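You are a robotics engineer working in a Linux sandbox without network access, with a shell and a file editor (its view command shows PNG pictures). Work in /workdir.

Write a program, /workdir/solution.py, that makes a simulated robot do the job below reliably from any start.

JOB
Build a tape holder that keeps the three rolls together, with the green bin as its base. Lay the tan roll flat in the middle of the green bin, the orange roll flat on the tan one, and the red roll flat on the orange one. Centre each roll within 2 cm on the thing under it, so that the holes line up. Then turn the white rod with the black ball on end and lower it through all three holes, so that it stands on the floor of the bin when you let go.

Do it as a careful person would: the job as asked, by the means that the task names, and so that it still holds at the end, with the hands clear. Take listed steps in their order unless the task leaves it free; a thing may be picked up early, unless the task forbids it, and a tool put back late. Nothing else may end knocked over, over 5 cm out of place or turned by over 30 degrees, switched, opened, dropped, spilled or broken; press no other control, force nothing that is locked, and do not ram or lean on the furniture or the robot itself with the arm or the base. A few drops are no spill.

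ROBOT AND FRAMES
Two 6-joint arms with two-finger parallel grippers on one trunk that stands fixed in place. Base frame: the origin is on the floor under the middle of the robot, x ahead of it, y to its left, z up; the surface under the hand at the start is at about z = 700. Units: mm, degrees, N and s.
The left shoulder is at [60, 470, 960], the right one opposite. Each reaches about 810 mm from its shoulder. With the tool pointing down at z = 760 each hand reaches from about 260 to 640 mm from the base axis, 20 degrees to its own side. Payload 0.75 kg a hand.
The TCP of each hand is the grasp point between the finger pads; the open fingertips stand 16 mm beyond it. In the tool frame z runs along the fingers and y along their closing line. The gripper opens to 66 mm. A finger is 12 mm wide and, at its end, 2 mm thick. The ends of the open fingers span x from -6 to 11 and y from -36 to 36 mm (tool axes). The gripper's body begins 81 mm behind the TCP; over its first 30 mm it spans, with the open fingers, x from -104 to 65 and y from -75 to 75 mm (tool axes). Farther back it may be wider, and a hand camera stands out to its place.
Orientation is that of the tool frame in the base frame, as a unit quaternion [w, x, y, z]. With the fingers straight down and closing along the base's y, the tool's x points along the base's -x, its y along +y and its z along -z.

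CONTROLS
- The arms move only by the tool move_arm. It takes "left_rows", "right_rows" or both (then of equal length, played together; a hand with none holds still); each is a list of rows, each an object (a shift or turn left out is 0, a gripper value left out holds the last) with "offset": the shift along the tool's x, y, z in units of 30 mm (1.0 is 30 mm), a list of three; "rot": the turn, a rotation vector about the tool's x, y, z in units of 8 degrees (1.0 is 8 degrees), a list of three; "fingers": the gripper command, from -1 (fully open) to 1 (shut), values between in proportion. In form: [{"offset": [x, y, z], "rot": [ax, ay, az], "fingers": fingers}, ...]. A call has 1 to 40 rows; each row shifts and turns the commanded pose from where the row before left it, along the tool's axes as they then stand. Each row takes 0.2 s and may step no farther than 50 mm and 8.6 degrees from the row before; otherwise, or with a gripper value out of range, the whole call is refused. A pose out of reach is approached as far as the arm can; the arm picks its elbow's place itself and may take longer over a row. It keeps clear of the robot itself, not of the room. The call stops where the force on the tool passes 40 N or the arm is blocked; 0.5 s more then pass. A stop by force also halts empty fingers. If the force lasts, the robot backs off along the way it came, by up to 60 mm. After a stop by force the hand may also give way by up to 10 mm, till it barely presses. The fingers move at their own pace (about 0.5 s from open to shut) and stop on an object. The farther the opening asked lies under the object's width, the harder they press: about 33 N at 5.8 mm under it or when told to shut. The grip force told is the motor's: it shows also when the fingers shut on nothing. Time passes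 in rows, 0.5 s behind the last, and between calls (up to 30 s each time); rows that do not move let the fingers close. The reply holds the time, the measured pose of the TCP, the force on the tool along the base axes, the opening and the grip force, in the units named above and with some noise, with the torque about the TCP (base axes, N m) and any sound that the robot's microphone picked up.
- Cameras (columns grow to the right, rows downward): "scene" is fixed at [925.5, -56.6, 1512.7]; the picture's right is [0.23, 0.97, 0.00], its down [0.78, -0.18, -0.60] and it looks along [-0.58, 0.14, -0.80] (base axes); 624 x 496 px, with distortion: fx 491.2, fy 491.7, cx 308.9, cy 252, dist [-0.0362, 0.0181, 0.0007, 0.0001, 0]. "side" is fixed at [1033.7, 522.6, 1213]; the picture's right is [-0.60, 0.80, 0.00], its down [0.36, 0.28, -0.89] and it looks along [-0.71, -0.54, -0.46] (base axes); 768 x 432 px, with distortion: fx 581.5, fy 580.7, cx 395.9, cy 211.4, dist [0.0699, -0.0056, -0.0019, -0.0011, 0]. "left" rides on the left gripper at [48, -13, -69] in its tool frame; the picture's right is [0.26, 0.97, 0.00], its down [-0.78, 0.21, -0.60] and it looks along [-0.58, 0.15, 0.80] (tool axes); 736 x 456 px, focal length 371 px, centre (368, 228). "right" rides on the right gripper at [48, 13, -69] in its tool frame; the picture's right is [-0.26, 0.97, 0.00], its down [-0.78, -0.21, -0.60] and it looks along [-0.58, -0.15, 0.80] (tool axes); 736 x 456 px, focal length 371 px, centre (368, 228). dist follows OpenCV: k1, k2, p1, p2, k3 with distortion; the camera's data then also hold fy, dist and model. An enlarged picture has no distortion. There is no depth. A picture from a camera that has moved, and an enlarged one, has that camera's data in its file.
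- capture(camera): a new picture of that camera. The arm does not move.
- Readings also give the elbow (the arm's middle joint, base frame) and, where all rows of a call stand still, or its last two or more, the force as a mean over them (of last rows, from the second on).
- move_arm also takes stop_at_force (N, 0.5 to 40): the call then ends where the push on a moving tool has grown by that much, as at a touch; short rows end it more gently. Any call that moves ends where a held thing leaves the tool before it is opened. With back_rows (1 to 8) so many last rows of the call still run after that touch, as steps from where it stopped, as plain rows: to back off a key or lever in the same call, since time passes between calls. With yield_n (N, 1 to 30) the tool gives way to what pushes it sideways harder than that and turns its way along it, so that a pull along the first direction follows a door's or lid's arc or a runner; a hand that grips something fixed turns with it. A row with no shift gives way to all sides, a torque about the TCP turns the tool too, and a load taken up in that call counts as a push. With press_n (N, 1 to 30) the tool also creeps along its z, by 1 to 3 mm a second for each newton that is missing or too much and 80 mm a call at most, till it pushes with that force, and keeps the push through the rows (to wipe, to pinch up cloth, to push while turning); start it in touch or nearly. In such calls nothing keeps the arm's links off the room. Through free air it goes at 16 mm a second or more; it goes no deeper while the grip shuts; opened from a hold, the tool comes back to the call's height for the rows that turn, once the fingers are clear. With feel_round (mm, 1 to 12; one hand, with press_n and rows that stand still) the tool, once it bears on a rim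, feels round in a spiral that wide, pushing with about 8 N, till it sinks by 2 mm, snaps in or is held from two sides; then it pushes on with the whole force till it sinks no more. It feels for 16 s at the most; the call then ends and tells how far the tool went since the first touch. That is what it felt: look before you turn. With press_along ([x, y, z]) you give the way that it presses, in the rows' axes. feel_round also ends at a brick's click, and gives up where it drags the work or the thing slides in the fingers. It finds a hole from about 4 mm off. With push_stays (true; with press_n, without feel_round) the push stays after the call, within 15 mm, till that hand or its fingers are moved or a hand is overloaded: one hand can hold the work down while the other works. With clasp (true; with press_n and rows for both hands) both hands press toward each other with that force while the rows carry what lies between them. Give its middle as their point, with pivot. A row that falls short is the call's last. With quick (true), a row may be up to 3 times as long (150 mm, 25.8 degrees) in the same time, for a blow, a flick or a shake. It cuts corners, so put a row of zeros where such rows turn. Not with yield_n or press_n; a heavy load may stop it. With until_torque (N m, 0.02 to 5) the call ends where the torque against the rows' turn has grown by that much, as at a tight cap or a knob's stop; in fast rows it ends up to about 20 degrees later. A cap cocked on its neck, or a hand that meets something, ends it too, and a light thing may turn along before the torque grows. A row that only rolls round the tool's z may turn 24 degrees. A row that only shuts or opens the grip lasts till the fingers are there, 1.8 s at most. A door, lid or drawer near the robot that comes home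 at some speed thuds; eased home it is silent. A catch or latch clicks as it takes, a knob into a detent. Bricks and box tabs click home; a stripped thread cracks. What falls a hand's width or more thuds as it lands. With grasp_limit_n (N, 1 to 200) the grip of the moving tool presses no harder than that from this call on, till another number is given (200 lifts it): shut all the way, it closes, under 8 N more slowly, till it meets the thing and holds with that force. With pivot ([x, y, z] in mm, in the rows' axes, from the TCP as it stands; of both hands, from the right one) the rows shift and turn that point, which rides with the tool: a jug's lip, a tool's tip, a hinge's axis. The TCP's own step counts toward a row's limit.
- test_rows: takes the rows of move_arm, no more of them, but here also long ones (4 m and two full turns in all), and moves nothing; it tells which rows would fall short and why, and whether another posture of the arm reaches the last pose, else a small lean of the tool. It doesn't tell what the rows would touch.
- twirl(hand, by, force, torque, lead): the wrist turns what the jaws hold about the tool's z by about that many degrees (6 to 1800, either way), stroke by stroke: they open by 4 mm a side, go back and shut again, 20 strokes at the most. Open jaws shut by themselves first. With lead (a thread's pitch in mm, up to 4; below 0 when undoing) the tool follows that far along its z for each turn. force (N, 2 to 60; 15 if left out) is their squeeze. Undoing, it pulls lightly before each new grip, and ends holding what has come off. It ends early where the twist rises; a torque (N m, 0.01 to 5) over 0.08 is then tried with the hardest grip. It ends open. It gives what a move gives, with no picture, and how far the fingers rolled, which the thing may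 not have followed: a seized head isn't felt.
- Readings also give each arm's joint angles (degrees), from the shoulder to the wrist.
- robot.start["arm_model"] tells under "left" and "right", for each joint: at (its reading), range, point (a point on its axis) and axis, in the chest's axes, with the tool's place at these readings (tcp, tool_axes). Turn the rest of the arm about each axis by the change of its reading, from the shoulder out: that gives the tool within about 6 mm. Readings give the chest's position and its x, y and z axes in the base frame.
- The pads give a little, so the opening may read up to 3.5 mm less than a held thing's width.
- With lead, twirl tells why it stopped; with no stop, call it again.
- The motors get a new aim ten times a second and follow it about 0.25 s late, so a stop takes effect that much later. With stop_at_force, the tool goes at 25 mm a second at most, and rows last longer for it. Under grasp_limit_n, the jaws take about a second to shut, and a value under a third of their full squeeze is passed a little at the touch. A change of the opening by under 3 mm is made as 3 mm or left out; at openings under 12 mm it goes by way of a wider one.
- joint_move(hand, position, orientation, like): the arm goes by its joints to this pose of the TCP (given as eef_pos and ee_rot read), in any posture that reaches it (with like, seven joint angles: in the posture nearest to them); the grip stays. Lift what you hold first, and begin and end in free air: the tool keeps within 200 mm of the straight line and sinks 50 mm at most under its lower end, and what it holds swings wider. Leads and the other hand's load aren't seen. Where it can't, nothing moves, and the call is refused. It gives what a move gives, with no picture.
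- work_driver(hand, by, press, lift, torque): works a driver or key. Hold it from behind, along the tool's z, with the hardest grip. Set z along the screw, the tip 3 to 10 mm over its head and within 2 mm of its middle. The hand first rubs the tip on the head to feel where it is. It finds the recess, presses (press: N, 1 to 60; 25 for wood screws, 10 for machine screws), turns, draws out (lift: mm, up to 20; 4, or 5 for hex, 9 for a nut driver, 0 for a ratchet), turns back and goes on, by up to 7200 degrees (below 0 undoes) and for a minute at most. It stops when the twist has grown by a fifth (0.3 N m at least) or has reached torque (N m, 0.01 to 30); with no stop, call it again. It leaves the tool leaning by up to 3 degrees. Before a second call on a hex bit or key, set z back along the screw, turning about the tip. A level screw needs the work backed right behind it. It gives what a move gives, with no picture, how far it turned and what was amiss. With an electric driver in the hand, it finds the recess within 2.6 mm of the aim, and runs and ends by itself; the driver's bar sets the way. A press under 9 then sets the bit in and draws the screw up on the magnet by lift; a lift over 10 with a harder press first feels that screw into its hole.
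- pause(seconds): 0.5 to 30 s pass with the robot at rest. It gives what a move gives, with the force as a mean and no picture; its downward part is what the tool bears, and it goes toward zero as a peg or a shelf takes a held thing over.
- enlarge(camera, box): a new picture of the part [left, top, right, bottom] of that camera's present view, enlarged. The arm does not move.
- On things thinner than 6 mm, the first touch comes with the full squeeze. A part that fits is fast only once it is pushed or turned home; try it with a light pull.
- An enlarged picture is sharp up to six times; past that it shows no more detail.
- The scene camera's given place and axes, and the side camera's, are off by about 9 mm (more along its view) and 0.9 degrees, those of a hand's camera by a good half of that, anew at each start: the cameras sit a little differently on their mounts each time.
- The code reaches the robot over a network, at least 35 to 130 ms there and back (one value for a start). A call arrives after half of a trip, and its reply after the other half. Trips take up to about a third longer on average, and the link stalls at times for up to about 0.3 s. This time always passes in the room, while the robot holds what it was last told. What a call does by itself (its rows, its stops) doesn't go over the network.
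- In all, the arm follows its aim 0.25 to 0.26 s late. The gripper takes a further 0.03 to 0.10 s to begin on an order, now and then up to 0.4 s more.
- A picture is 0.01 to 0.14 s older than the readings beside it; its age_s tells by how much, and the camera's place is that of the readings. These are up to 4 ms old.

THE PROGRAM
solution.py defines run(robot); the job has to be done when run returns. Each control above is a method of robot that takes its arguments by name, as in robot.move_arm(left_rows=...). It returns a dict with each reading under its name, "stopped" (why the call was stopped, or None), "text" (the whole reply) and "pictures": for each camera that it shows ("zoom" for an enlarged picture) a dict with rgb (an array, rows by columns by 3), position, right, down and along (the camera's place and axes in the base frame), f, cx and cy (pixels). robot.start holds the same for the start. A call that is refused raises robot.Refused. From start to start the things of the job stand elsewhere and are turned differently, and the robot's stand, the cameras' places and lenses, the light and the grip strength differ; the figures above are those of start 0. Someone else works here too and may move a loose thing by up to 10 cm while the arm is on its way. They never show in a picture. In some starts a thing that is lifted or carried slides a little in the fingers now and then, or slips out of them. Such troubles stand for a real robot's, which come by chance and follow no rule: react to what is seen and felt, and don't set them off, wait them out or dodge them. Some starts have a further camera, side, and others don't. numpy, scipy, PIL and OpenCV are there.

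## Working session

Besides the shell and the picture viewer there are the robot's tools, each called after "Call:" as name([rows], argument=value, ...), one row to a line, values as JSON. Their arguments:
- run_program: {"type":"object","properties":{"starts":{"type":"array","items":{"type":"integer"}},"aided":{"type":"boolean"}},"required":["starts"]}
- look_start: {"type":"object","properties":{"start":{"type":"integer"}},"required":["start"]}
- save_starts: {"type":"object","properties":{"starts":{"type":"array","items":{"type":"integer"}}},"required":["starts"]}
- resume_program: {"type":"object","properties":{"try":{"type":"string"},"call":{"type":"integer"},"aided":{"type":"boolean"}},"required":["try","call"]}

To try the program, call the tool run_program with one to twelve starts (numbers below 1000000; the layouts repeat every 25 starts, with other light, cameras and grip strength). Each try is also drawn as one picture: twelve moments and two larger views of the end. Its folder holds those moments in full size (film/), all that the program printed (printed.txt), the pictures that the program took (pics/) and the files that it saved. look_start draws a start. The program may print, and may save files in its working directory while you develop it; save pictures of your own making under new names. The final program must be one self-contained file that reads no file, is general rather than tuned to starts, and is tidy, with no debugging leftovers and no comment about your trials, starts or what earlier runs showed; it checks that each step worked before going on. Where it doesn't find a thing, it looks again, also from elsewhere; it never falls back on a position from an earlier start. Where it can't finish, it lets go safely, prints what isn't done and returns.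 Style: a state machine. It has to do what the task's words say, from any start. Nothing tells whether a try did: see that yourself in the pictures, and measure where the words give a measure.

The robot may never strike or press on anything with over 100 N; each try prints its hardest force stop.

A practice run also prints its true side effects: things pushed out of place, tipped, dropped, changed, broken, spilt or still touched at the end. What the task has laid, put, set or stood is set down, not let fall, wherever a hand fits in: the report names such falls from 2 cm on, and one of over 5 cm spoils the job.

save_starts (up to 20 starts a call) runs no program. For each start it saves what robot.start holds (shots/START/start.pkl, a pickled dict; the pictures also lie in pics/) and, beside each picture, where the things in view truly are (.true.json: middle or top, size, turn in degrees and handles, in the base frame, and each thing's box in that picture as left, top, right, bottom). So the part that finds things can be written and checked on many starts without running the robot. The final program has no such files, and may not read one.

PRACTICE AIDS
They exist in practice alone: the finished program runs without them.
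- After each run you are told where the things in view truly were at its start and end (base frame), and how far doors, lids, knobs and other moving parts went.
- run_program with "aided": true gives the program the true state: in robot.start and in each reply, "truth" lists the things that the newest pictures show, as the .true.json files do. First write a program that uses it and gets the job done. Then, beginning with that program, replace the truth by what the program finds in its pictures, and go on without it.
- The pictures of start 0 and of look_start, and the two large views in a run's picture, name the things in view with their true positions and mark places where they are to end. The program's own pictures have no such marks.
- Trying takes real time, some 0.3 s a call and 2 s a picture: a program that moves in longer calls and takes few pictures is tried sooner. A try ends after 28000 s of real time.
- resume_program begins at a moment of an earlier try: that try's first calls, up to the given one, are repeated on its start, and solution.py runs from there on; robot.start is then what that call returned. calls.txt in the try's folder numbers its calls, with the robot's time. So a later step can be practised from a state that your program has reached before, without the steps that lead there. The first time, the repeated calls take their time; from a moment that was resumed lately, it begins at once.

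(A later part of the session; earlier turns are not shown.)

```bash
cd /workdir && ls . src dev runs | head -100 && wc -l src/* && cat src/a_geometry.py src/b_views.py src/c_things.py
```

```text
.:
__pycache__
dev
old
pics
runs
shots
solution.py
src
start0

dev:
a.png
build.sh
colstat.py
common.py
diag.py
exp_base.py
exp_lean.py
kin0.py
m0.png
m1.png
m2.png
mont.py
mot.py
plot.py
r1.py
replay.py
show.sh
sid.py
sub.py
summ.py
t1.py
t10.py
t11.py
t12.py
t2.py
t3.py
t4.py
t5.py
t6.py
t7.py
t8.py
t9.py

runs:
003_start0
004_start0
005_start0
006_start0
007_start0
008_start0
008_start1
009_start0
010_start0
011_start1
013_start0
013_start4
013_start5
013_start8

src:
a_geometry.py
b_views.py
c_things.py
d_fit.py
e_find.py
f_chain.py
g_arm.py
h_world.py
i_plan.py
j_job.py
  116 src/a_geometry.py
  107 src/b_views.py
  263 src/c_things.py
  144 src/d_fit.py
   78 src/e_find.py
   47 src/f_chain.py
  127 src/g_arm.py
  284 src/h_world.py
  312 src/i_plan.py
  270 src/j_job.py
 1748 total
"""Stacks three tape rolls in the green bin and stands the rod in their holes.

Things are found by fitting their outlines to the pictures. The same fits tell where the soft
arms truly are and how a thing sits in the fingers. A state machine (Job) moves one thing at a time.
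"""
import collections
import contextlib
import enum
import functools
import itertools

import cv2
import numpy as np
from scipy.spatial.transform import Rotation

TABLE_Z = 700.0
UP = np.array([0.0, 0.0, 1.0])
DOWN = np.diag([-1.0, 1.0, -1.0])  # The tool's axes with the fingers straight down.
HANDS = ("left", "right")


# ---------------------------------------------------------------- geometry
# A pose is a 4 x 4 matrix. Lengths are in mm, angles in degrees.

def unit(v):
    v = np.asarray(v, float)
    return v / (np.linalg.norm(v, axis=-1, keepdims=True) + 1e-12)


def heading(angle):
    return np.array([np.cos(np.radians(angle)), np.sin(np.radians(angle)), 0.0])


def bearing(v):
    return np.degrees(np.arctan2(v[1], v[0]))


def wrap(angle, period=360.0):
    return (angle + period / 2) % period - period / 2


def angle_between(a, b):
    return np.degrees(np.arccos(np.clip(unit(a) @ unit(b), -1, 1)))


def turn(vector):
    """The rotation matrix of a rotation vector."""
    return cv2.Rodrigues(np.radians(np.asarray(vector, float)))[0]


def about_y(angle):
    c, s = np.cos(np.radians(angle)), np.sin(np.radians(angle))
    return np.array([[c, 0, s], [0, 1, 0], [-s, 0, c]])


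def about_z(angle):
    c, s = np.cos(np.radians(angle)), np.sin(np.radians(angle))
    return np.array([[c, -s, 0], [s, c, 0], [0, 0, 1]])


def turn_vector(matrix):
    return Rotation.from_matrix(matrix).as_rotvec(degrees=True)


def turn_onto(a, b):
    """The smallest rotation that takes direction a to direction b."""
    return turn(unit(np.cross(a, b)) * angle_between(a, b))


def pose(position=(0, 0, 0), axes=None):
    result = np.eye(4)
    result[:3, 3] = position
    if axes is not None:
        result[:3, :3] = axes
    return result


def inverse(frame):
    return pose(-frame[:3, :3].T @ frame[:3, 3], frame[:3, :3].T)


def to_world(frame, points):
    return np.asarray(points, float) @ frame[:3, :3].T + frame[:3, 3]


def to_local(frame, points):
    return (np.asarray(points, float) - frame[:3, 3]) @ frame[:3, :3]


def moved(frame, shift=(0, 0, 0), rotation=(0, 0, 0)):
    """The pose shifted, and turned about its own origin, along the world's axes."""
    return pose(frame[:3, 3] + shift, turn(rotation) @ frame[:3, :3])


def raised(frame, height):
    return pose(frame[:3, 3] + height * UP, frame[:3, :3])


def difference(a, b):
    """The shift and the rotation vector that lead from pose b to pose a."""
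    return np.r_[a[:3, 3] - b[:3, 3], turn_vector(a[:3, :3] @ b[:3, :3].T)]


def apart(a, b):
    """The distance between two points, seen from above."""
    return np.hypot(a[0] - b[0], a[1] - b[1])


def blend(a, b, share):
    step = difference(b, a) * share
    return moved(a, step[:3], step[3:])


def ramp(x, low, high):
    return np.clip((x - low) / (high - low), 0.0, 1.0)


# ---------------------------------------------------------------- pictures

TABLE_COLOUR = np.array([0.59, 0.925, 1.0])
# Hue ramps up between the first two numbers and down between the next two;
# the last two are the ramp of the saturation.
HUES = {
    "red": (-28, -18, 10, 16, 0.18, 0.30),
    "orange": (11, 17, 33, 39, 0.22, 0.34),
    "tan": (32, 38, 66, 85, 0.14, 0.26),
    "warm": (-28, -18, 66, 85, 0.16, 0.28),
    "green": (105, 122, 158, 172, 0.25, 0.40),
    "bin": (115, 128, 148, 154, 0.30, 0.45),
    "table": (170, 180, 205, 220, 0.12, 0.22),
}


def colour_balance(rgb):
    """Channel gains that take a camera's colour cast out, judged by the table."""
    small = rgb[::4, ::4].astype(np.float32) / 255
    hue, sat, val = cv2.split(cv2.cvtColor(small, cv2.COLOR_RGB2HSV))
    table = (hue > 176) & (hue < 206) & (sat > 0.2) & (sat < 0.6) & (val > 0.4) & (val < 0.97)
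    if table.mean() < 0.04:
        return np.ones(3, np.float32)
    gains = TABLE_COLOUR / np.median(small[table], axis=0)
    return np.clip(gains / gains[1], 0.85, 1.18).astype(np.float32)


def camera_pose(picture):
    axes = np.array([picture["right"], picture["down"], picture["along"]], float).T
    return pose(picture["position"], Rotation.from_matrix(axes).as_matrix())


class Body:
    """Anything with a pose that a fit may adjust."""

    def __init__(self, frame):
        self.pose = np.array(frame, float)

    @property
    def position(self):
        return self.pose[:3, 3]


class View:
    """A picture whose camera sits at `mount` on `body`."""

    def __init__(self, picture, body, gains, mount=None):
        self.body, self.gains = body, gains
        self.mount = np.eye(4) if mount is None else mount
        self.focal = np.array([picture["f"], picture.get("fy", picture["f"])], float)
        self.centre = np.array([picture["cx"], picture["cy"]], float) - 0.5
        self.dist = picture.get("dist")
        raw = np.asarray(picture["rgb"], np.float32) / 255
        self.rgb = cv2.GaussianBlur(raw, (0, 0), 0.8) * gains
        self.size = np.array(self.rgb.shape[1::-1])
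        self.maps = {}

    @property
    def camera(self):
        return self.body.pose @ self.mount

    def project(self, points):
        local = to_local(self.camera, points)
        flat = local[..., :2] / np.maximum(local[..., 2:], 1.0)
        if self.dist is not None:
            k1, k2, p1, p2, k3 = self.dist
            x, y = np.moveaxis(np.clip(flat, -1.5, 1.5), -1, 0)
            r = x * x + y * y
            s = 1 + r * (k1 + r * (k2 + r * k3))
            flat = np.stack([x * s + 2 * p1 * x * y + p2 * (r + 2 * x * x),
                             y * s + 2 * p2 * x * y + p1 * (r + 2 * y * y)], -1)
        return flat * self.focal + self.centre

    def depth(self, points):
        return to_local(self.camera, points)[..., 2]

    def shows(self, points, margin=3):
        pixels = self.project(points)
        inside = np.all((pixels > margin) & (pixels < self.size - 1 - margin), axis=-1)
        return inside & (self.depth(points) > 15)

    def likeness(self, colour):
        """For each pixel, how well it matches the named colour, from 0 to 1."""
        if colour not in self.maps:
            hue, sat, val = cv2.split(cv2.cvtColor(self.rgb, cv2.COLOR_RGB2HSV))
            if colour in ("white", "grey"):
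                match = ramp(-sat, -0.28, -0.16) * ramp(val, 0.38, 0.55)
            elif colour == "black":
                match = ramp(-val, -0.42, -0.28) * ramp(-sat * val, -0.16, -0.10)
            else:
                a, b, c, d, pale, strong = HUES[colour]
                hue = np.where(hue > 300, hue - 360, hue)
                match = (ramp(hue, a, b) * ramp(-hue, -d, -c) * ramp(sat, pale, strong)
                         * ramp(sat * val, 0.03, 0.07))
            self.maps[colour] = match.astype(np.float32)
        return self.maps[colour]

    def amount(self, colour, points):
        """How much of the colour the picture shows at those of the points that it takes in."""
        pixels = self.project(points)[self.shows(points)]
        return self.sample(self.likeness(colour), pixels[None]).mean() if len(pixels) else 0.0

    @staticmethod
    def sample(image, pixels, border=cv2.BORDER_REPLICATE):
        return cv2.remap(image, pixels.astype(np.float32), None, cv2.INTER_LINEAR, borderMode=border)


# ---------------------------------------------------------------- the things

def box_gap(offsets, half):
    """The distance from a box about the origin; below 0 inside it."""
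    beyond = abs(offsets) - half
    return np.linalg.norm(np.maximum(beyond, 0), axis=-1) + np.minimum(beyond.max(-1), 0)


def ring_gap(points, inner, outer, low, high, axis=2):
    """The distance from a hollow cylinder about one of the axes; below 0 inside it."""
    radius = np.linalg.norm(np.delete(points, axis, -1), axis=-1)
    offsets = np.stack([radius - (inner + outer) / 2, points[..., axis] - (low + high) / 2], -1)
    return box_gap(offsets, [(outer - inner) / 2, (high - low) / 2])


def circle(count):
    return np.array([heading(angle) for angle in np.arange(count) * 360 / count])


def rectangle(half, z):
    unit_square = [p for s in np.linspace(-1, 1, 9) for p in ((s, -1, 1), (s, 1, 1), (-1, s, 1), (1, s, 1))]
    return np.array(unit_square) * [*half, z]


class Edges:
    """Points on a thing's edges, with the edges' directions and the way to their coloured side."""

    def __init__(self):
        self.parts = []

    def add(self, points, along, inward, colour, crease=False, keep=True):
        """A crease is a fold within the colour that is brighter on the inward side."""
        points = np.asarray(points, float)
        keep = np.broadcast_to(keep, len(points))
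        self.parts.append([np.broadcast_to(a, points.shape)[keep] for a in (points, along, inward)]
                          + [np.full(keep.sum(), colour, "U8"), np.full(keep.sum(), crease)])

    def line(self, a, b, count, inward, colour, crease=False):
        a, b = np.asarray(a, float), np.asarray(b, float)
        share = (np.arange(count)[:, None] + 0.5) / count
        self.add(a + share * (b - a), unit(b - a), inward, colour, crease)

    def flanks(self, eye, axis, radius, low, high, count, colour):
        """The two straight outlines of a cylinder about `axis` through the origin."""
        across = eye - (eye @ axis) * axis
        if np.linalg.norm(across) < 1.1 * radius:
            return
        cos = radius / np.linalg.norm(across)
        for side in (-1, 1):
            out = cos * unit(across) + side * np.sqrt(1 - cos * cos) * np.cross(axis, unit(across))
            self.line(radius * out + low * axis, radius * out + high * axis, count, -out, colour)

    def arrays(self):
        return [np.concatenate(column) for column in zip(*self.parts)]


class Thing(Body):
    """A thing of the job. In its own frame it tells:

    edges(eye): the edges that can be seen from there.
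    gap(points): how far the points are from it.
    marks(): colours, with points where a picture shows them (weight over 0) or doesn't.
    coloured_right(view): whether the picture shows its colours where it is thought to be.
    rest is the height of its origin over what it lies on; yaws are the turns that look different
    when it lies flat; tilts are those it may have after a fall; hull is points that enclose it.
    """

    AXIS = UP

    def __init__(self):
        super().__init__(np.eye(4))
        self.found = self.handled = self.laid = False

    @property
    def axis(self):
        return self.pose[:3, :3] @ self.AXIS

    @property
    def tilt(self):
        """How far it is from lying flat."""
        return 90 - abs(90 - angle_between(self.axis, UP))

    @property
    def points(self):
        return to_world(self.pose, self.hull)

    def lies_on(self, base):
        """Whether no part of its underside is more than a little off that height."""
        return abs(self.position[2] - self.rest - base) + self.radius * np.sin(np.radians(self.tilt)) < 3.6

    def level(self, base):
        """Takes it to lie flat at that height."""
        axes = turn_onto(self.axis, self.flat_axis(self.axis)) @ self.pose[:3, :3]
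        self.pose = pose([*self.position[:2], base + self.rest], axes)

    @staticmethod
    def flat_axis(axis):
        """The nearest direction that its axis has when it lies flat."""
        return UP if axis[2] >= 0 else -UP

    def distance(self, points):
        return self.gap(to_local(self.pose, points))


class Roll(Thing):
    """A roll of tape; its z is its axis and its origin its middle."""

    OUTER, CORE, HOLE, WALL_MIDDLE = 54.7, 40.8, 38.0, 44.6
    radius, yaws, tilts = 55.0, range(1), (14, 28, 55, 90)

    def __init__(self, colour, height):
        super().__init__()
        self.name, self.colour, self.rest = colour + " roll", colour, height / 2
        self.hull = np.vstack([self.OUTER * circle(16) + z * UP for z in (-self.rest, 0, self.rest)])

    def edges(self, eye):
        out = circle(72)
        along = np.cross(UP, out)
        face = UP * self.rest * np.sign(eye[2])
        side_seen = np.sum(unit(eye - self.OUTER * out) * out, axis=1)
        edges = Edges()
        edges.add(self.OUTER * out - face, along, face, "warm", keep=side_seen > 0.05)
        edges.flanks(eye, UP, self.OUTER, 3 - self.rest, self.rest - 3, 8, "warm")
        if abs(eye[2]) > self.rest + 8:
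            edges.add(self.CORE * out + face, along, out, "warm")
            edges.add(self.OUTER * out + face, along, -out, "warm", keep=side_seen < -0.02)
            edges.add(self.OUTER * out + face, along, -out, "warm", True, keep=side_seen > 0.1)
        else:
            edges.add(self.OUTER * out + face, along, -face, "warm", keep=side_seen > 0.05)
        return edges

    def gap(self, points):
        return ring_gap(points, self.HOLE, self.OUTER, -self.rest, self.rest)

    def marks(self):
        ring, top = circle(24), self.rest * UP
        return [(self.colour, 47 * ring + top, 0.6), (self.colour, 52 * ring, 0.4),
                ("warm", 22 * ring + top, -0.4), ("warm", 70 * ring + top, -0.4)]

    def coloured_right(self, view):
        out = circle(36)
        points = to_world(self.pose, np.r_[self.OUTER * out - UP * self.rest / 2, 50 * out])
        amounts = {colour: view.amount(colour, points) for colour in ("tan", "orange", "red")}
        return amounts[self.colour] >= max(0.12, *amounts.values())


class Bin(Thing):
    """The open bin; its x is its long axis and its origin the middle of its underside."""

    LIP, BODY, INSIDE = np.array([85.8, 65.8]), np.array([79.7, 59.7]), np.array([75.0, 55.0])
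    RIM_Z, LIP_Z, FLOOR_Z = 59.5, 46.5, 6.3
    name, radius, rest, yaws, tilts = "green bin", 108.0, 0.0, range(0, 180, 10), ()
    hull = np.array(list(itertools.product((-LIP[0], LIP[0]), (-LIP[1], LIP[1]), (0, RIM_Z))))

    def edges(self, eye):
        edges = Edges()
        for axis, sign in itertools.product((0, 1), (-1, 1)):
            out, along = np.eye(3)[axis] * sign, np.eye(3)[1 - axis]
            if eye @ out < self.LIP[axis]:
                levels = [(self.LIP, self.RIM_Z - 0.6, -out, False)]
            else:
                levels = [(self.BODY, 0.5, UP, False), (self.LIP, self.LIP_Z, UP, True)]
            if eye @ out < self.INSIDE[axis] - 25:
                levels += [(self.INSIDE, self.RIM_Z - 0.8, out, True), (self.INSIDE, self.FLOOR_Z, -out, True)]
            for half, z, inward, crease in levels:
                middle, reach = out * half[axis] + UP * z, along * (half[1 - axis] - 7)
                edges.line(middle - reach, middle + reach, 22 if axis else 16, inward, "green", crease)
        for sx, sy in itertools.product((-1, 1), repeat=2):
            corner = np.r_[(self.BODY - 0.3) * (sx, sy), 0]
            if (eye[0] * sx > self.BODY[0]) != (eye[1] * sy > self.BODY[1]):
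                edges.line(corner + 4 * UP, corner + 40 * UP, 6, -corner, "green")
        return edges

    def gap(self, points):
        def block(half, low, high):
            return box_gap(points - UP * (low + high) / 2, np.r_[half, (high - low) / 2])

        outside = np.minimum(block(self.BODY, 0, self.RIM_Z), block(self.LIP, self.LIP_Z, self.RIM_Z))
        return np.maximum(outside, -block(self.INSIDE, self.FLOOR_Z, 400))

    def marks(self):
        return [("bin", rectangle(self.LIP - 6, self.RIM_Z), 0.6), ("bin", rectangle(self.BODY - 6, 0), 0.4),
                ("bin", rectangle(self.LIP + 12, self.RIM_Z), -0.5), ("bin", rectangle(self.BODY + 14, 0), -0.5)]

    def coloured_right(self, view):
        return view.amount("green", to_world(self.pose, rectangle(self.LIP - 5, self.RIM_Z))) > 0.3


class Rod(Thing):
    """The rod; its x points from the yoke to the ball and its origin is its middle."""

    HALF, TUBE, BALL, BALL_X, YOKE, YOKE_X = 100.0, 12.7, 21.0, 82.0, 27.0, -58.0
    AXIS = np.array([1.0, 0, 0])
    name, radius, rest, yaws, tilts = "rod", 105.0, 21.0, range(0, 360, 8), (-30, -15, 15, 30, 50, 70, 90)
    hull = np.vstack([np.roll(circle(8), 1, axis=1) * radius + [x, 0, 0] for x, radius in
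                      ((-100, 21), (-60, 21), (-20, 13), (20, 13), (55, 13), (82, 21), (100, 13))])

    @property
    def tilt(self):
        return abs(90 - angle_between(self.axis, UP))

    @staticmethod
    def flat_axis(axis):
        return unit(axis * [1, 1, 0])

    def point(self, x):
        return self.position + x * self.axis

    def edges(self, eye):
        axis, edges = self.AXIS, Edges()
        edges.flanks(eye, axis, self.TUBE, self.YOKE_X + 6, self.BALL_X - 22, 30, "white")
        middle = axis * self.BALL_X
        look = unit(eye - middle)
        cos = self.BALL / max(np.linalg.norm(eye - middle), 1.1 * self.BALL)
        first = unit(np.cross(look, axis + 1e-3))
        ring = circle(48) @ np.array([first, np.cross(look, first), look])
        out = cos * look + np.sqrt(1 - cos * cos) * ring
        edges.add(middle + self.BALL * out, np.cross(look, ring), -ring, "black", keep=abs(out[:, 0]) < 0.72)
        if 0.15 < unit(eye - axis * self.HALF)[0] and np.linalg.norm(eye - middle) < 250:
            out = np.roll(circle(32), 1, axis=1)
            end = np.where(out @ eye > self.TUBE, self.HALF - 1.3, self.HALF)[:, None] * axis
            edges.add(end + self.TUBE * out, np.cross(axis, out), -out, "grey")
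        return edges

    def gap(self, points):
        tube = ring_gap(points, -self.TUBE, self.TUBE, -self.HALF, self.HALF, axis=0)
        yoke = ring_gap(points, -self.YOKE, self.YOKE - 3, -self.HALF, self.YOKE_X, axis=0)
        ball = np.linalg.norm(points - [self.BALL_X, 0, 0], axis=-1) - self.BALL
        return np.minimum.reduce([tube, yoke, np.maximum(ball, points[..., 0] - self.HALF)])

    def marks(self):
        line = np.linspace(-50, 50, 14)[:, None] * self.AXIS
        return [("white", line, 0.65), ("black", (self.BALL_X - 3) * self.AXIS + 9 * circle(6), 0.35),
                ("white", np.r_[line + [0, 36, 0], line - [0, 36, 0]], -0.65)]

    def coloured_right(self, view):
        tube = np.split(self.point(np.linspace(-50, 58, 18)[:, None]), 3)
        ball = to_world(self.pose, 15 * np.roll(circle(12), 1, axis=1) + [self.BALL_X - 4, 0, 0])
        return max(view.amount("white", part) for part in tube) > 0.35 and view.amount("black", ball) > 0.4


class Fingers(Thing):
    """The outlines of the two fingers as the hand's own camera sees them, in the tool frame."""

    name, radius = "fingers", 80.0

    def __init__(self, opening):
        super().__init__()
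        self.opening = opening

    def edges(self, eye):
        edges = Edges()
        for side in (-1, 1):
            y = side * self.opening / 2
            edges.line([8.5, y + side * 1.45, 16], [17.1, y + side * 15.6, -29], 20, [-1, -side, 0], "black")
            edges.line([-1.3, y, 16], [8.5, y, 16], 8, [0, side, -1], "black")
            edges.line([-1.3, y, 16], [-12.1, y, -29], 20, [1, side, 0], "black")
        return edges

    def gap(self, points):
        return np.ones(points.shape[:-1])
```

```bash
cd /workdir && cat src/d_fit.py src/e_find.py src/f_chain.py
```

```text
# ---------------------------------------------------------------- fitting models to pictures

def hidden(points, eye, solids):
    """Which of the points have one of the solids between them and the eye."""
    steps = np.r_[np.arange(3, 120, 3.0), np.arange(120, 420, 10.0)]
    rays = points[:, None] + unit(eye - points)[:, None] * steps[:, None]
    before = steps < np.linalg.norm(eye - points, axis=1)[:, None]
    blocked = np.zeros(len(points), bool)
    for solid in solids:
        if np.linalg.norm(solid.position - points.mean(0)) < 400 + solid.radius:
            blocked |= np.any((solid.distance(rays) < -1) & before, axis=1)
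    return blocked


class Match:
    """The edges that a picture shows near where a thing's model puts them."""

    def __init__(self, view, thing, reach, others=()):
        self.view, self.thing = view, thing
        eye = view.camera[:3, 3]
        local, along, inward, colours, creases = thing.edges(to_local(thing.pose, eye)).arrays()
        points = to_world(thing.pose, local)
        keep = view.shows(points, 5)
        if keep.any():
            keep[keep] = ~hidden(points[keep], eye, [thing, *(o for o in others if o is not thing)])
        local, along, inward, colours, creases, points = (
            a[keep] for a in (local, along, inward, colours, creases, points))
        pixels = view.project(points)
        tangent = unit(view.project(to_world(thing.pose, local + 0.5 * along)) - pixels)
        normal = tangent @ [[0, 1], [-1, 0]]
        inside = view.project(to_world(thing.pose, local + 0.5 * unit(inward))) - pixels
        normal *= -np.sign(np.sum(normal * inside, axis=1))[:, None]
        scale = view.focal[0] / view.depth(points)
        offset, found = np.zeros(len(points)), np.zeros(len(points), bool)
        for colour in set(colours):
            some = colours == colour
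            offset[some], found[some] = self.search(
                pixels[some], normal[some], reach * scale[some] + 1.5, colour, creases[some])
        covered = np.zeros(len(points), bool)  # By a finger or an arm, which are black.
        if len(points):
            dark = view.sample(view.likeness("black"), (pixels + 2 * normal)[None])[0] > 0.5
            covered = dark & (colours != "black") & (colours != "grey")
        self.expected = int(np.sum(found | ~covered))
        self.local, self.normal, self.scale = local[found], normal[found], scale[found]
        self.target = (pixels + offset[:, None] * normal)[found]
        self.crease = creases[found]

    def search(self, pixels, normal, reach, colour, crease):
        """Along each normal, the offset of the edge that best fits the colours on its two sides."""
        view, gap = self.view, 3
        width = int(min(reach.max(), 110)) + gap + 1
        offsets = np.arange(-width, width + 1.0)
        line = pixels[:, None] + offsets[:, None] * normal[:, None]
        sideways = 1.5 * (normal @ [[0, 1], [-1, 0]])[:, None]

        def profile(image):
            return sum(view.sample(image, line + k * sideways) for k in (-1, 0, 1)) / 3

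        rgb, like = profile(view.rgb), profile(view.likeness(colour))
        slope = np.linalg.norm(np.gradient(rgb, axis=1), axis=2)
        inner, outer = np.roll(like, gap, 1), np.roll(like, -gap, 1)
        light = rgb.sum(2) + 0.1
        darkening = 1 - np.roll(light, -gap, 1) / np.roll(light, gap, 1)
        fold = np.minimum(inner, outer) * ramp(darkening, 0.03, 0.3) * 0.7 * (reach < 25)[:, None]
        if colour == "green":  # The floor behind the bin is green too, but of a bluer kind.
            outer = np.roll(profile(view.likeness("bin")), -gap, 1) * (1 - 0.4 * ramp(abs(darkening), 0.1, 0.3))
        outline = inner * (1 - outer)
        score = np.where(crease[:, None], fold, outline) * ramp(slope, 0.004, 0.02)
        if colour not in ("black", "grey"):  # Where a black finger covers a thing, that isn't its edge.
            score *= 1 - np.roll(profile(view.likeness("black")), -gap - 1, 1)
        peak = (slope >= np.roll(slope, 1, 1)) & (slope > np.roll(slope, -1, 1))
        seen = np.all((line > gap) & (line < view.size - 1 - gap), axis=2)
        score *= peak & seen & (abs(offsets) <= np.minimum(reach, width - gap - 1)[:, None])
        rank = score * np.sqrt(slope) * (1 - 0.5 * (offsets / reach[:, None]) ** 2) * (score > 0.15)
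        best = np.clip(np.argmax(rank, axis=1), 1, len(offsets) - 2)
        rows = np.arange(len(pixels))
        a, b, c = (slope[rows, best + k] for k in (-1, 0, 1))
        fine = np.clip(0.5 * (a - c) / np.minimum(a - 2 * b + c, -1e-9), -0.5, 0.5)
        return offsets[best] + fine, rank[rows, best] > 0

    def errors(self):
        """How far each found edge lies outside the model's, in mm at the thing."""
        pixels = self.view.project(to_world(self.thing.pose, self.local))
        return np.sum((self.target - pixels) * self.normal, axis=1) / self.scale

    def slopes(self, body):
        """How the model's edges move outward as the body shifts and turns."""
        points = to_world(self.thing.pose, self.local)
        camera = self.view.camera
        local = to_local(camera, points)
        sight = np.c_[self.normal, -np.sum(self.normal * local[:, :2], axis=1) / local[:, 2]]
        push = sight @ camera[:3, :3].T
        sign = (body is self.thing) - (body is self.view.body)
        return sign * np.c_[push, np.radians(np.cross(points - body.position, push))]

    def good(self):
        return int(np.sum(abs(self.errors()) < 0.6 + 1.0 / self.scale))


class Fit:
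    """Adjusts the poses of the `free` bodies till the models' edges lie on the pictures' edges.

    sights: pairs of a view and a thing in it. free: for each body, how far it may be off
    (three shifts and three turns along the world's axes). reaches: how far to search, by turns.
    """

    def __init__(self, sights, free, reaches, others=()):
        bodies = list(free)
        priors = [body.pose.copy() for body in bodies]
        stiffness = 1 / np.concatenate([np.asarray(free[body], float) for body in bodies]) ** 2
        for reach in reaches:
            self.matches = [Match(view, thing, reach, others) for view, thing in sights]
            for narrowing in (1.0, 0.5, 0.25, 0.15):
                system = np.diag(stiffness)
                pull = stiffness * np.concatenate([difference(p, b.pose) for p, b in zip(priors, bodies)])
                for match in self.matches:
                    errors = match.errors()
                    noise = 0.3 + 0.5 / match.scale
                    spread = np.maximum(noise, reach * narrowing)
                    weights = 1 / (1 + (errors / spread) ** 2) ** 2 / (noise * spread) / 6
                    slopes = np.hstack([match.slopes(body) for body in bodies])
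                    system += slopes.T @ (slopes * weights[:, None])
                    pull += slopes.T @ (errors * weights)
                for body, step in zip(bodies, np.linalg.solve(system, pull).reshape(-1, 6)):
                    body.pose = moved(body.pose, step[:3], step[3:])
        self.doubt = dict(zip(bodies, np.sqrt(np.diag(np.linalg.inv(system))).reshape(-1, 6)))

    def good(self, thing, view=None):
        """How many of the thing's edge points lie on edges of the pictures."""
        return sum(m.good() for m in self.matches if m.thing is thing and view in (None, m.view))

    def share(self, thing, view=None):
        expected = sum(m.expected for m in self.matches if m.thing is thing and view in (None, m.view))
        return self.good(thing, view) / max(expected, 1)


    def merit(self, thing=None):
        return sum(m.good() ** 2 / max(m.expected, 1) for m in self.matches if thing in (None, m.thing))

    def confirms(self, thing, view=None, share=0.45):
        """Whether the picture, or any one of them, shows the thing where it is now thought to be."""
        return any(m.good() >= max(20, share * m.expected) and thing.coloured_right(m.view)
                   for m in self.matches if m.thing is thing and view in (None, m.view))

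# ---------------------------------------------------------------- finding things

CELL = 4.0
GRID = np.stack(np.meshgrid(np.arange(100, 900, CELL), np.arange(-720, 720, CELL), indexing="ij"), -1)
HELD_STILL = 1e-3


def from_above(view, colour, z):
    """The colour's likeness at each cell of the grid, in the level plane at height z."""
    points = np.dstack([GRID, np.full(GRID.shape[:2], z)])
    pixels = np.where(view.shows(points, 0)[..., None], view.project(points), -9)
    return view.sample(view.likeness(colour), pixels, cv2.BORDER_CONSTANT)


def table_area(view):
    """The cells within the outline of the table, as far as the picture shows it."""
    table = cv2.morphologyEx((from_above(view, "table", TABLE_Z) > 0.5).astype(np.uint8),
                             cv2.MORPH_OPEN, np.ones((9, 9)))
    area = np.zeros_like(table)
    count, labels, stats, _ = cv2.connectedComponentsWithStats(table)
    if count > 1:
        large = 1 + np.flatnonzero(stats[1:, cv2.CC_STAT_AREA] > 0.15 * stats[1:, cv2.CC_STAT_AREA].max())
        cv2.fillConvexPoly(area, cv2.convexHull(cv2.findNonZero(np.isin(labels, large).astype(np.uint8))), 1)
    return area


def likely_poses(thing, view, base=TABLE_Z, count=5, askew=False):
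    """The poses in which the picture looks most as if the thing lay, flat or askew, at the height `base`."""
    if askew:
        attitudes = [about_z(yaw) @ about_y(-tilt) for yaw in range(0, 360, 15) for tilt in thing.tilts]
    else:
        attitudes = [about_z(yaw) for yaw in thing.yaws]
    area = table_area(view)
    area = cv2.erode(area, np.ones((19, 19))) if isinstance(thing, Bin) else cv2.dilate(area, np.ones((25, 25)))
    border, (rows, columns), peaks = 36, area.shape, []

    @functools.cache
    def layer(colour, level):
        return np.pad(from_above(view, colour, base + 6 * level), border)

    for axes in attitudes:
        height = -(thing.hull @ axes[2]).min()
        score = np.zeros(area.shape, np.float32)
        for colour, points, weight in thing.marks():
            for i, j, level in np.round((points @ axes.T + height * UP) / [CELL, CELL, 6]).astype(int):
                score += weight / len(points) * layer(colour, level)[border + i:, border + j:][:rows, :columns]
        score *= area
        for _ in range(count):
            i, j = np.unravel_index(score.argmax(), score.shape)
            peaks.append((score[i, j], pose([*GRID[i, j], base + height], axes)))
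            cv2.circle(score, (int(j), int(i)), 6, 0, cv2.FILLED)
    poses = []
    peaks.sort(key=lambda peak: -peak[0])
    for score, guess in peaks:
        if len(poses) < count and score > max(0.15, 0.5 * peaks[0][0]) and all(
                apart(guess[:3, 3], p[:3, 3]) > 25 or np.linalg.norm(difference(guess, p)[3:]) > 25 for p in poses):
            poses.append(guess)
    return poses


def doubt_of(thing, shift, angle):
    """How far a fit may move the thing. What lies flat stays flat."""
    if thing.tilt < 0.1:
        return [shift, shift, HELD_STILL, HELD_STILL, HELD_STILL, angle]
    return [shift] * 3 + [angle] * 3


def best_fit(thing, views, guesses, others, doubt=None, reaches=(16, 8, 4, 2)):
    """Fits the thing from each guess and leaves it in the best sound pose. Gives that fit's share, or 0."""
    best = 0.0, 0.0, thing.pose
    for guess in guesses:
        thing.pose = guess
        fit = Fit([(view, thing) for view in views], {thing: doubt or doubt_of(thing, 30, 20)}, reaches, others)
        if fit.confirms(thing) and fit.merit() > best[0]:
            best = fit.merit(), fit.share(thing), thing.pose
    thing.pose = best[2]
    return best[1]

# ---------------------------------------------------------------- arm kinematics

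class Chain:
    """One arm's joints: swing, shoulder, elbow, forearm roll, wrist bend and wrist roll."""

    UPPER, OFFSET, FOREARM, HAND = 300.0, 59.55, 300.0, 199.8

    def __init__(self, start, hand):
        model = start["arm_model"][hand]
        self.shoulder = np.array(start["chest position"]) + model["point"][1]
        self.low, self.high = np.delete(model["range"], 2, axis=0).T  # The third of the seven is fixed.

    def links(self, joints):
        """The elbow, the wrist and the tool's pose."""
        axes = about_z(joints[0]) @ about_y(joints[1])
        elbow = self.shoulder + axes @ [self.OFFSET, 0, self.UPPER]
        axes = axes @ about_y(joints[2])
        wrist = elbow + axes[:, 2] * self.FOREARM
        axes = axes @ about_z(joints[3]) @ about_y(joints[4]) @ about_z(joints[5])
        return elbow, wrist, pose(wrist + axes[:, 2] * self.HAND, axes)

    def forward(self, joints):
        return self.links(joints)[2]

    def solve(self, tool):
        """The joint angles, elbow up and wrist bent forward, and how much reach is to spare."""
        arm = tool[:3, 3] - tool[:3, 2] * self.HAND - self.shoulder
        upper, span = np.hypot(self.UPPER, self.OFFSET), np.linalg.norm(arm)
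        spare = upper + self.FOREARM - span
        bend = np.arccos(np.clip((span ** 2 - upper ** 2 - self.FOREARM ** 2) / (2 * upper * self.FOREARM), -1, 1))
        lift = np.arctan2(self.FOREARM * np.sin(bend), upper + self.FOREARM * np.cos(bend))
        kink = np.arctan2(self.OFFSET, self.UPPER)
        swing = bearing(arm)
        shoulder = np.degrees(np.arctan2(np.hypot(arm[0], arm[1]), arm[2]) - lift - kink)
        elbow = np.degrees(bend + kink)
        rest = (about_z(swing) @ about_y(shoulder + elbow)).T @ tool[:3, :3]
        roll = bearing(rest[:, 2])
        wrist = np.degrees(np.arccos(np.clip(rest[2, 2], -1, 1)))
        spin = bearing(((about_z(roll) @ about_y(wrist)).T @ rest)[:, 0])
        return np.array([swing, shoulder, elbow, roll, wrist, spin]), spare

    def jacobian(self, joints):
        """Shift and turn of the tool for one degree of each joint."""
        here = self.forward(joints)
        return np.array([difference(self.forward(joints + 0.01 * step), here) / 0.01 for step in np.eye(6)]).T
```

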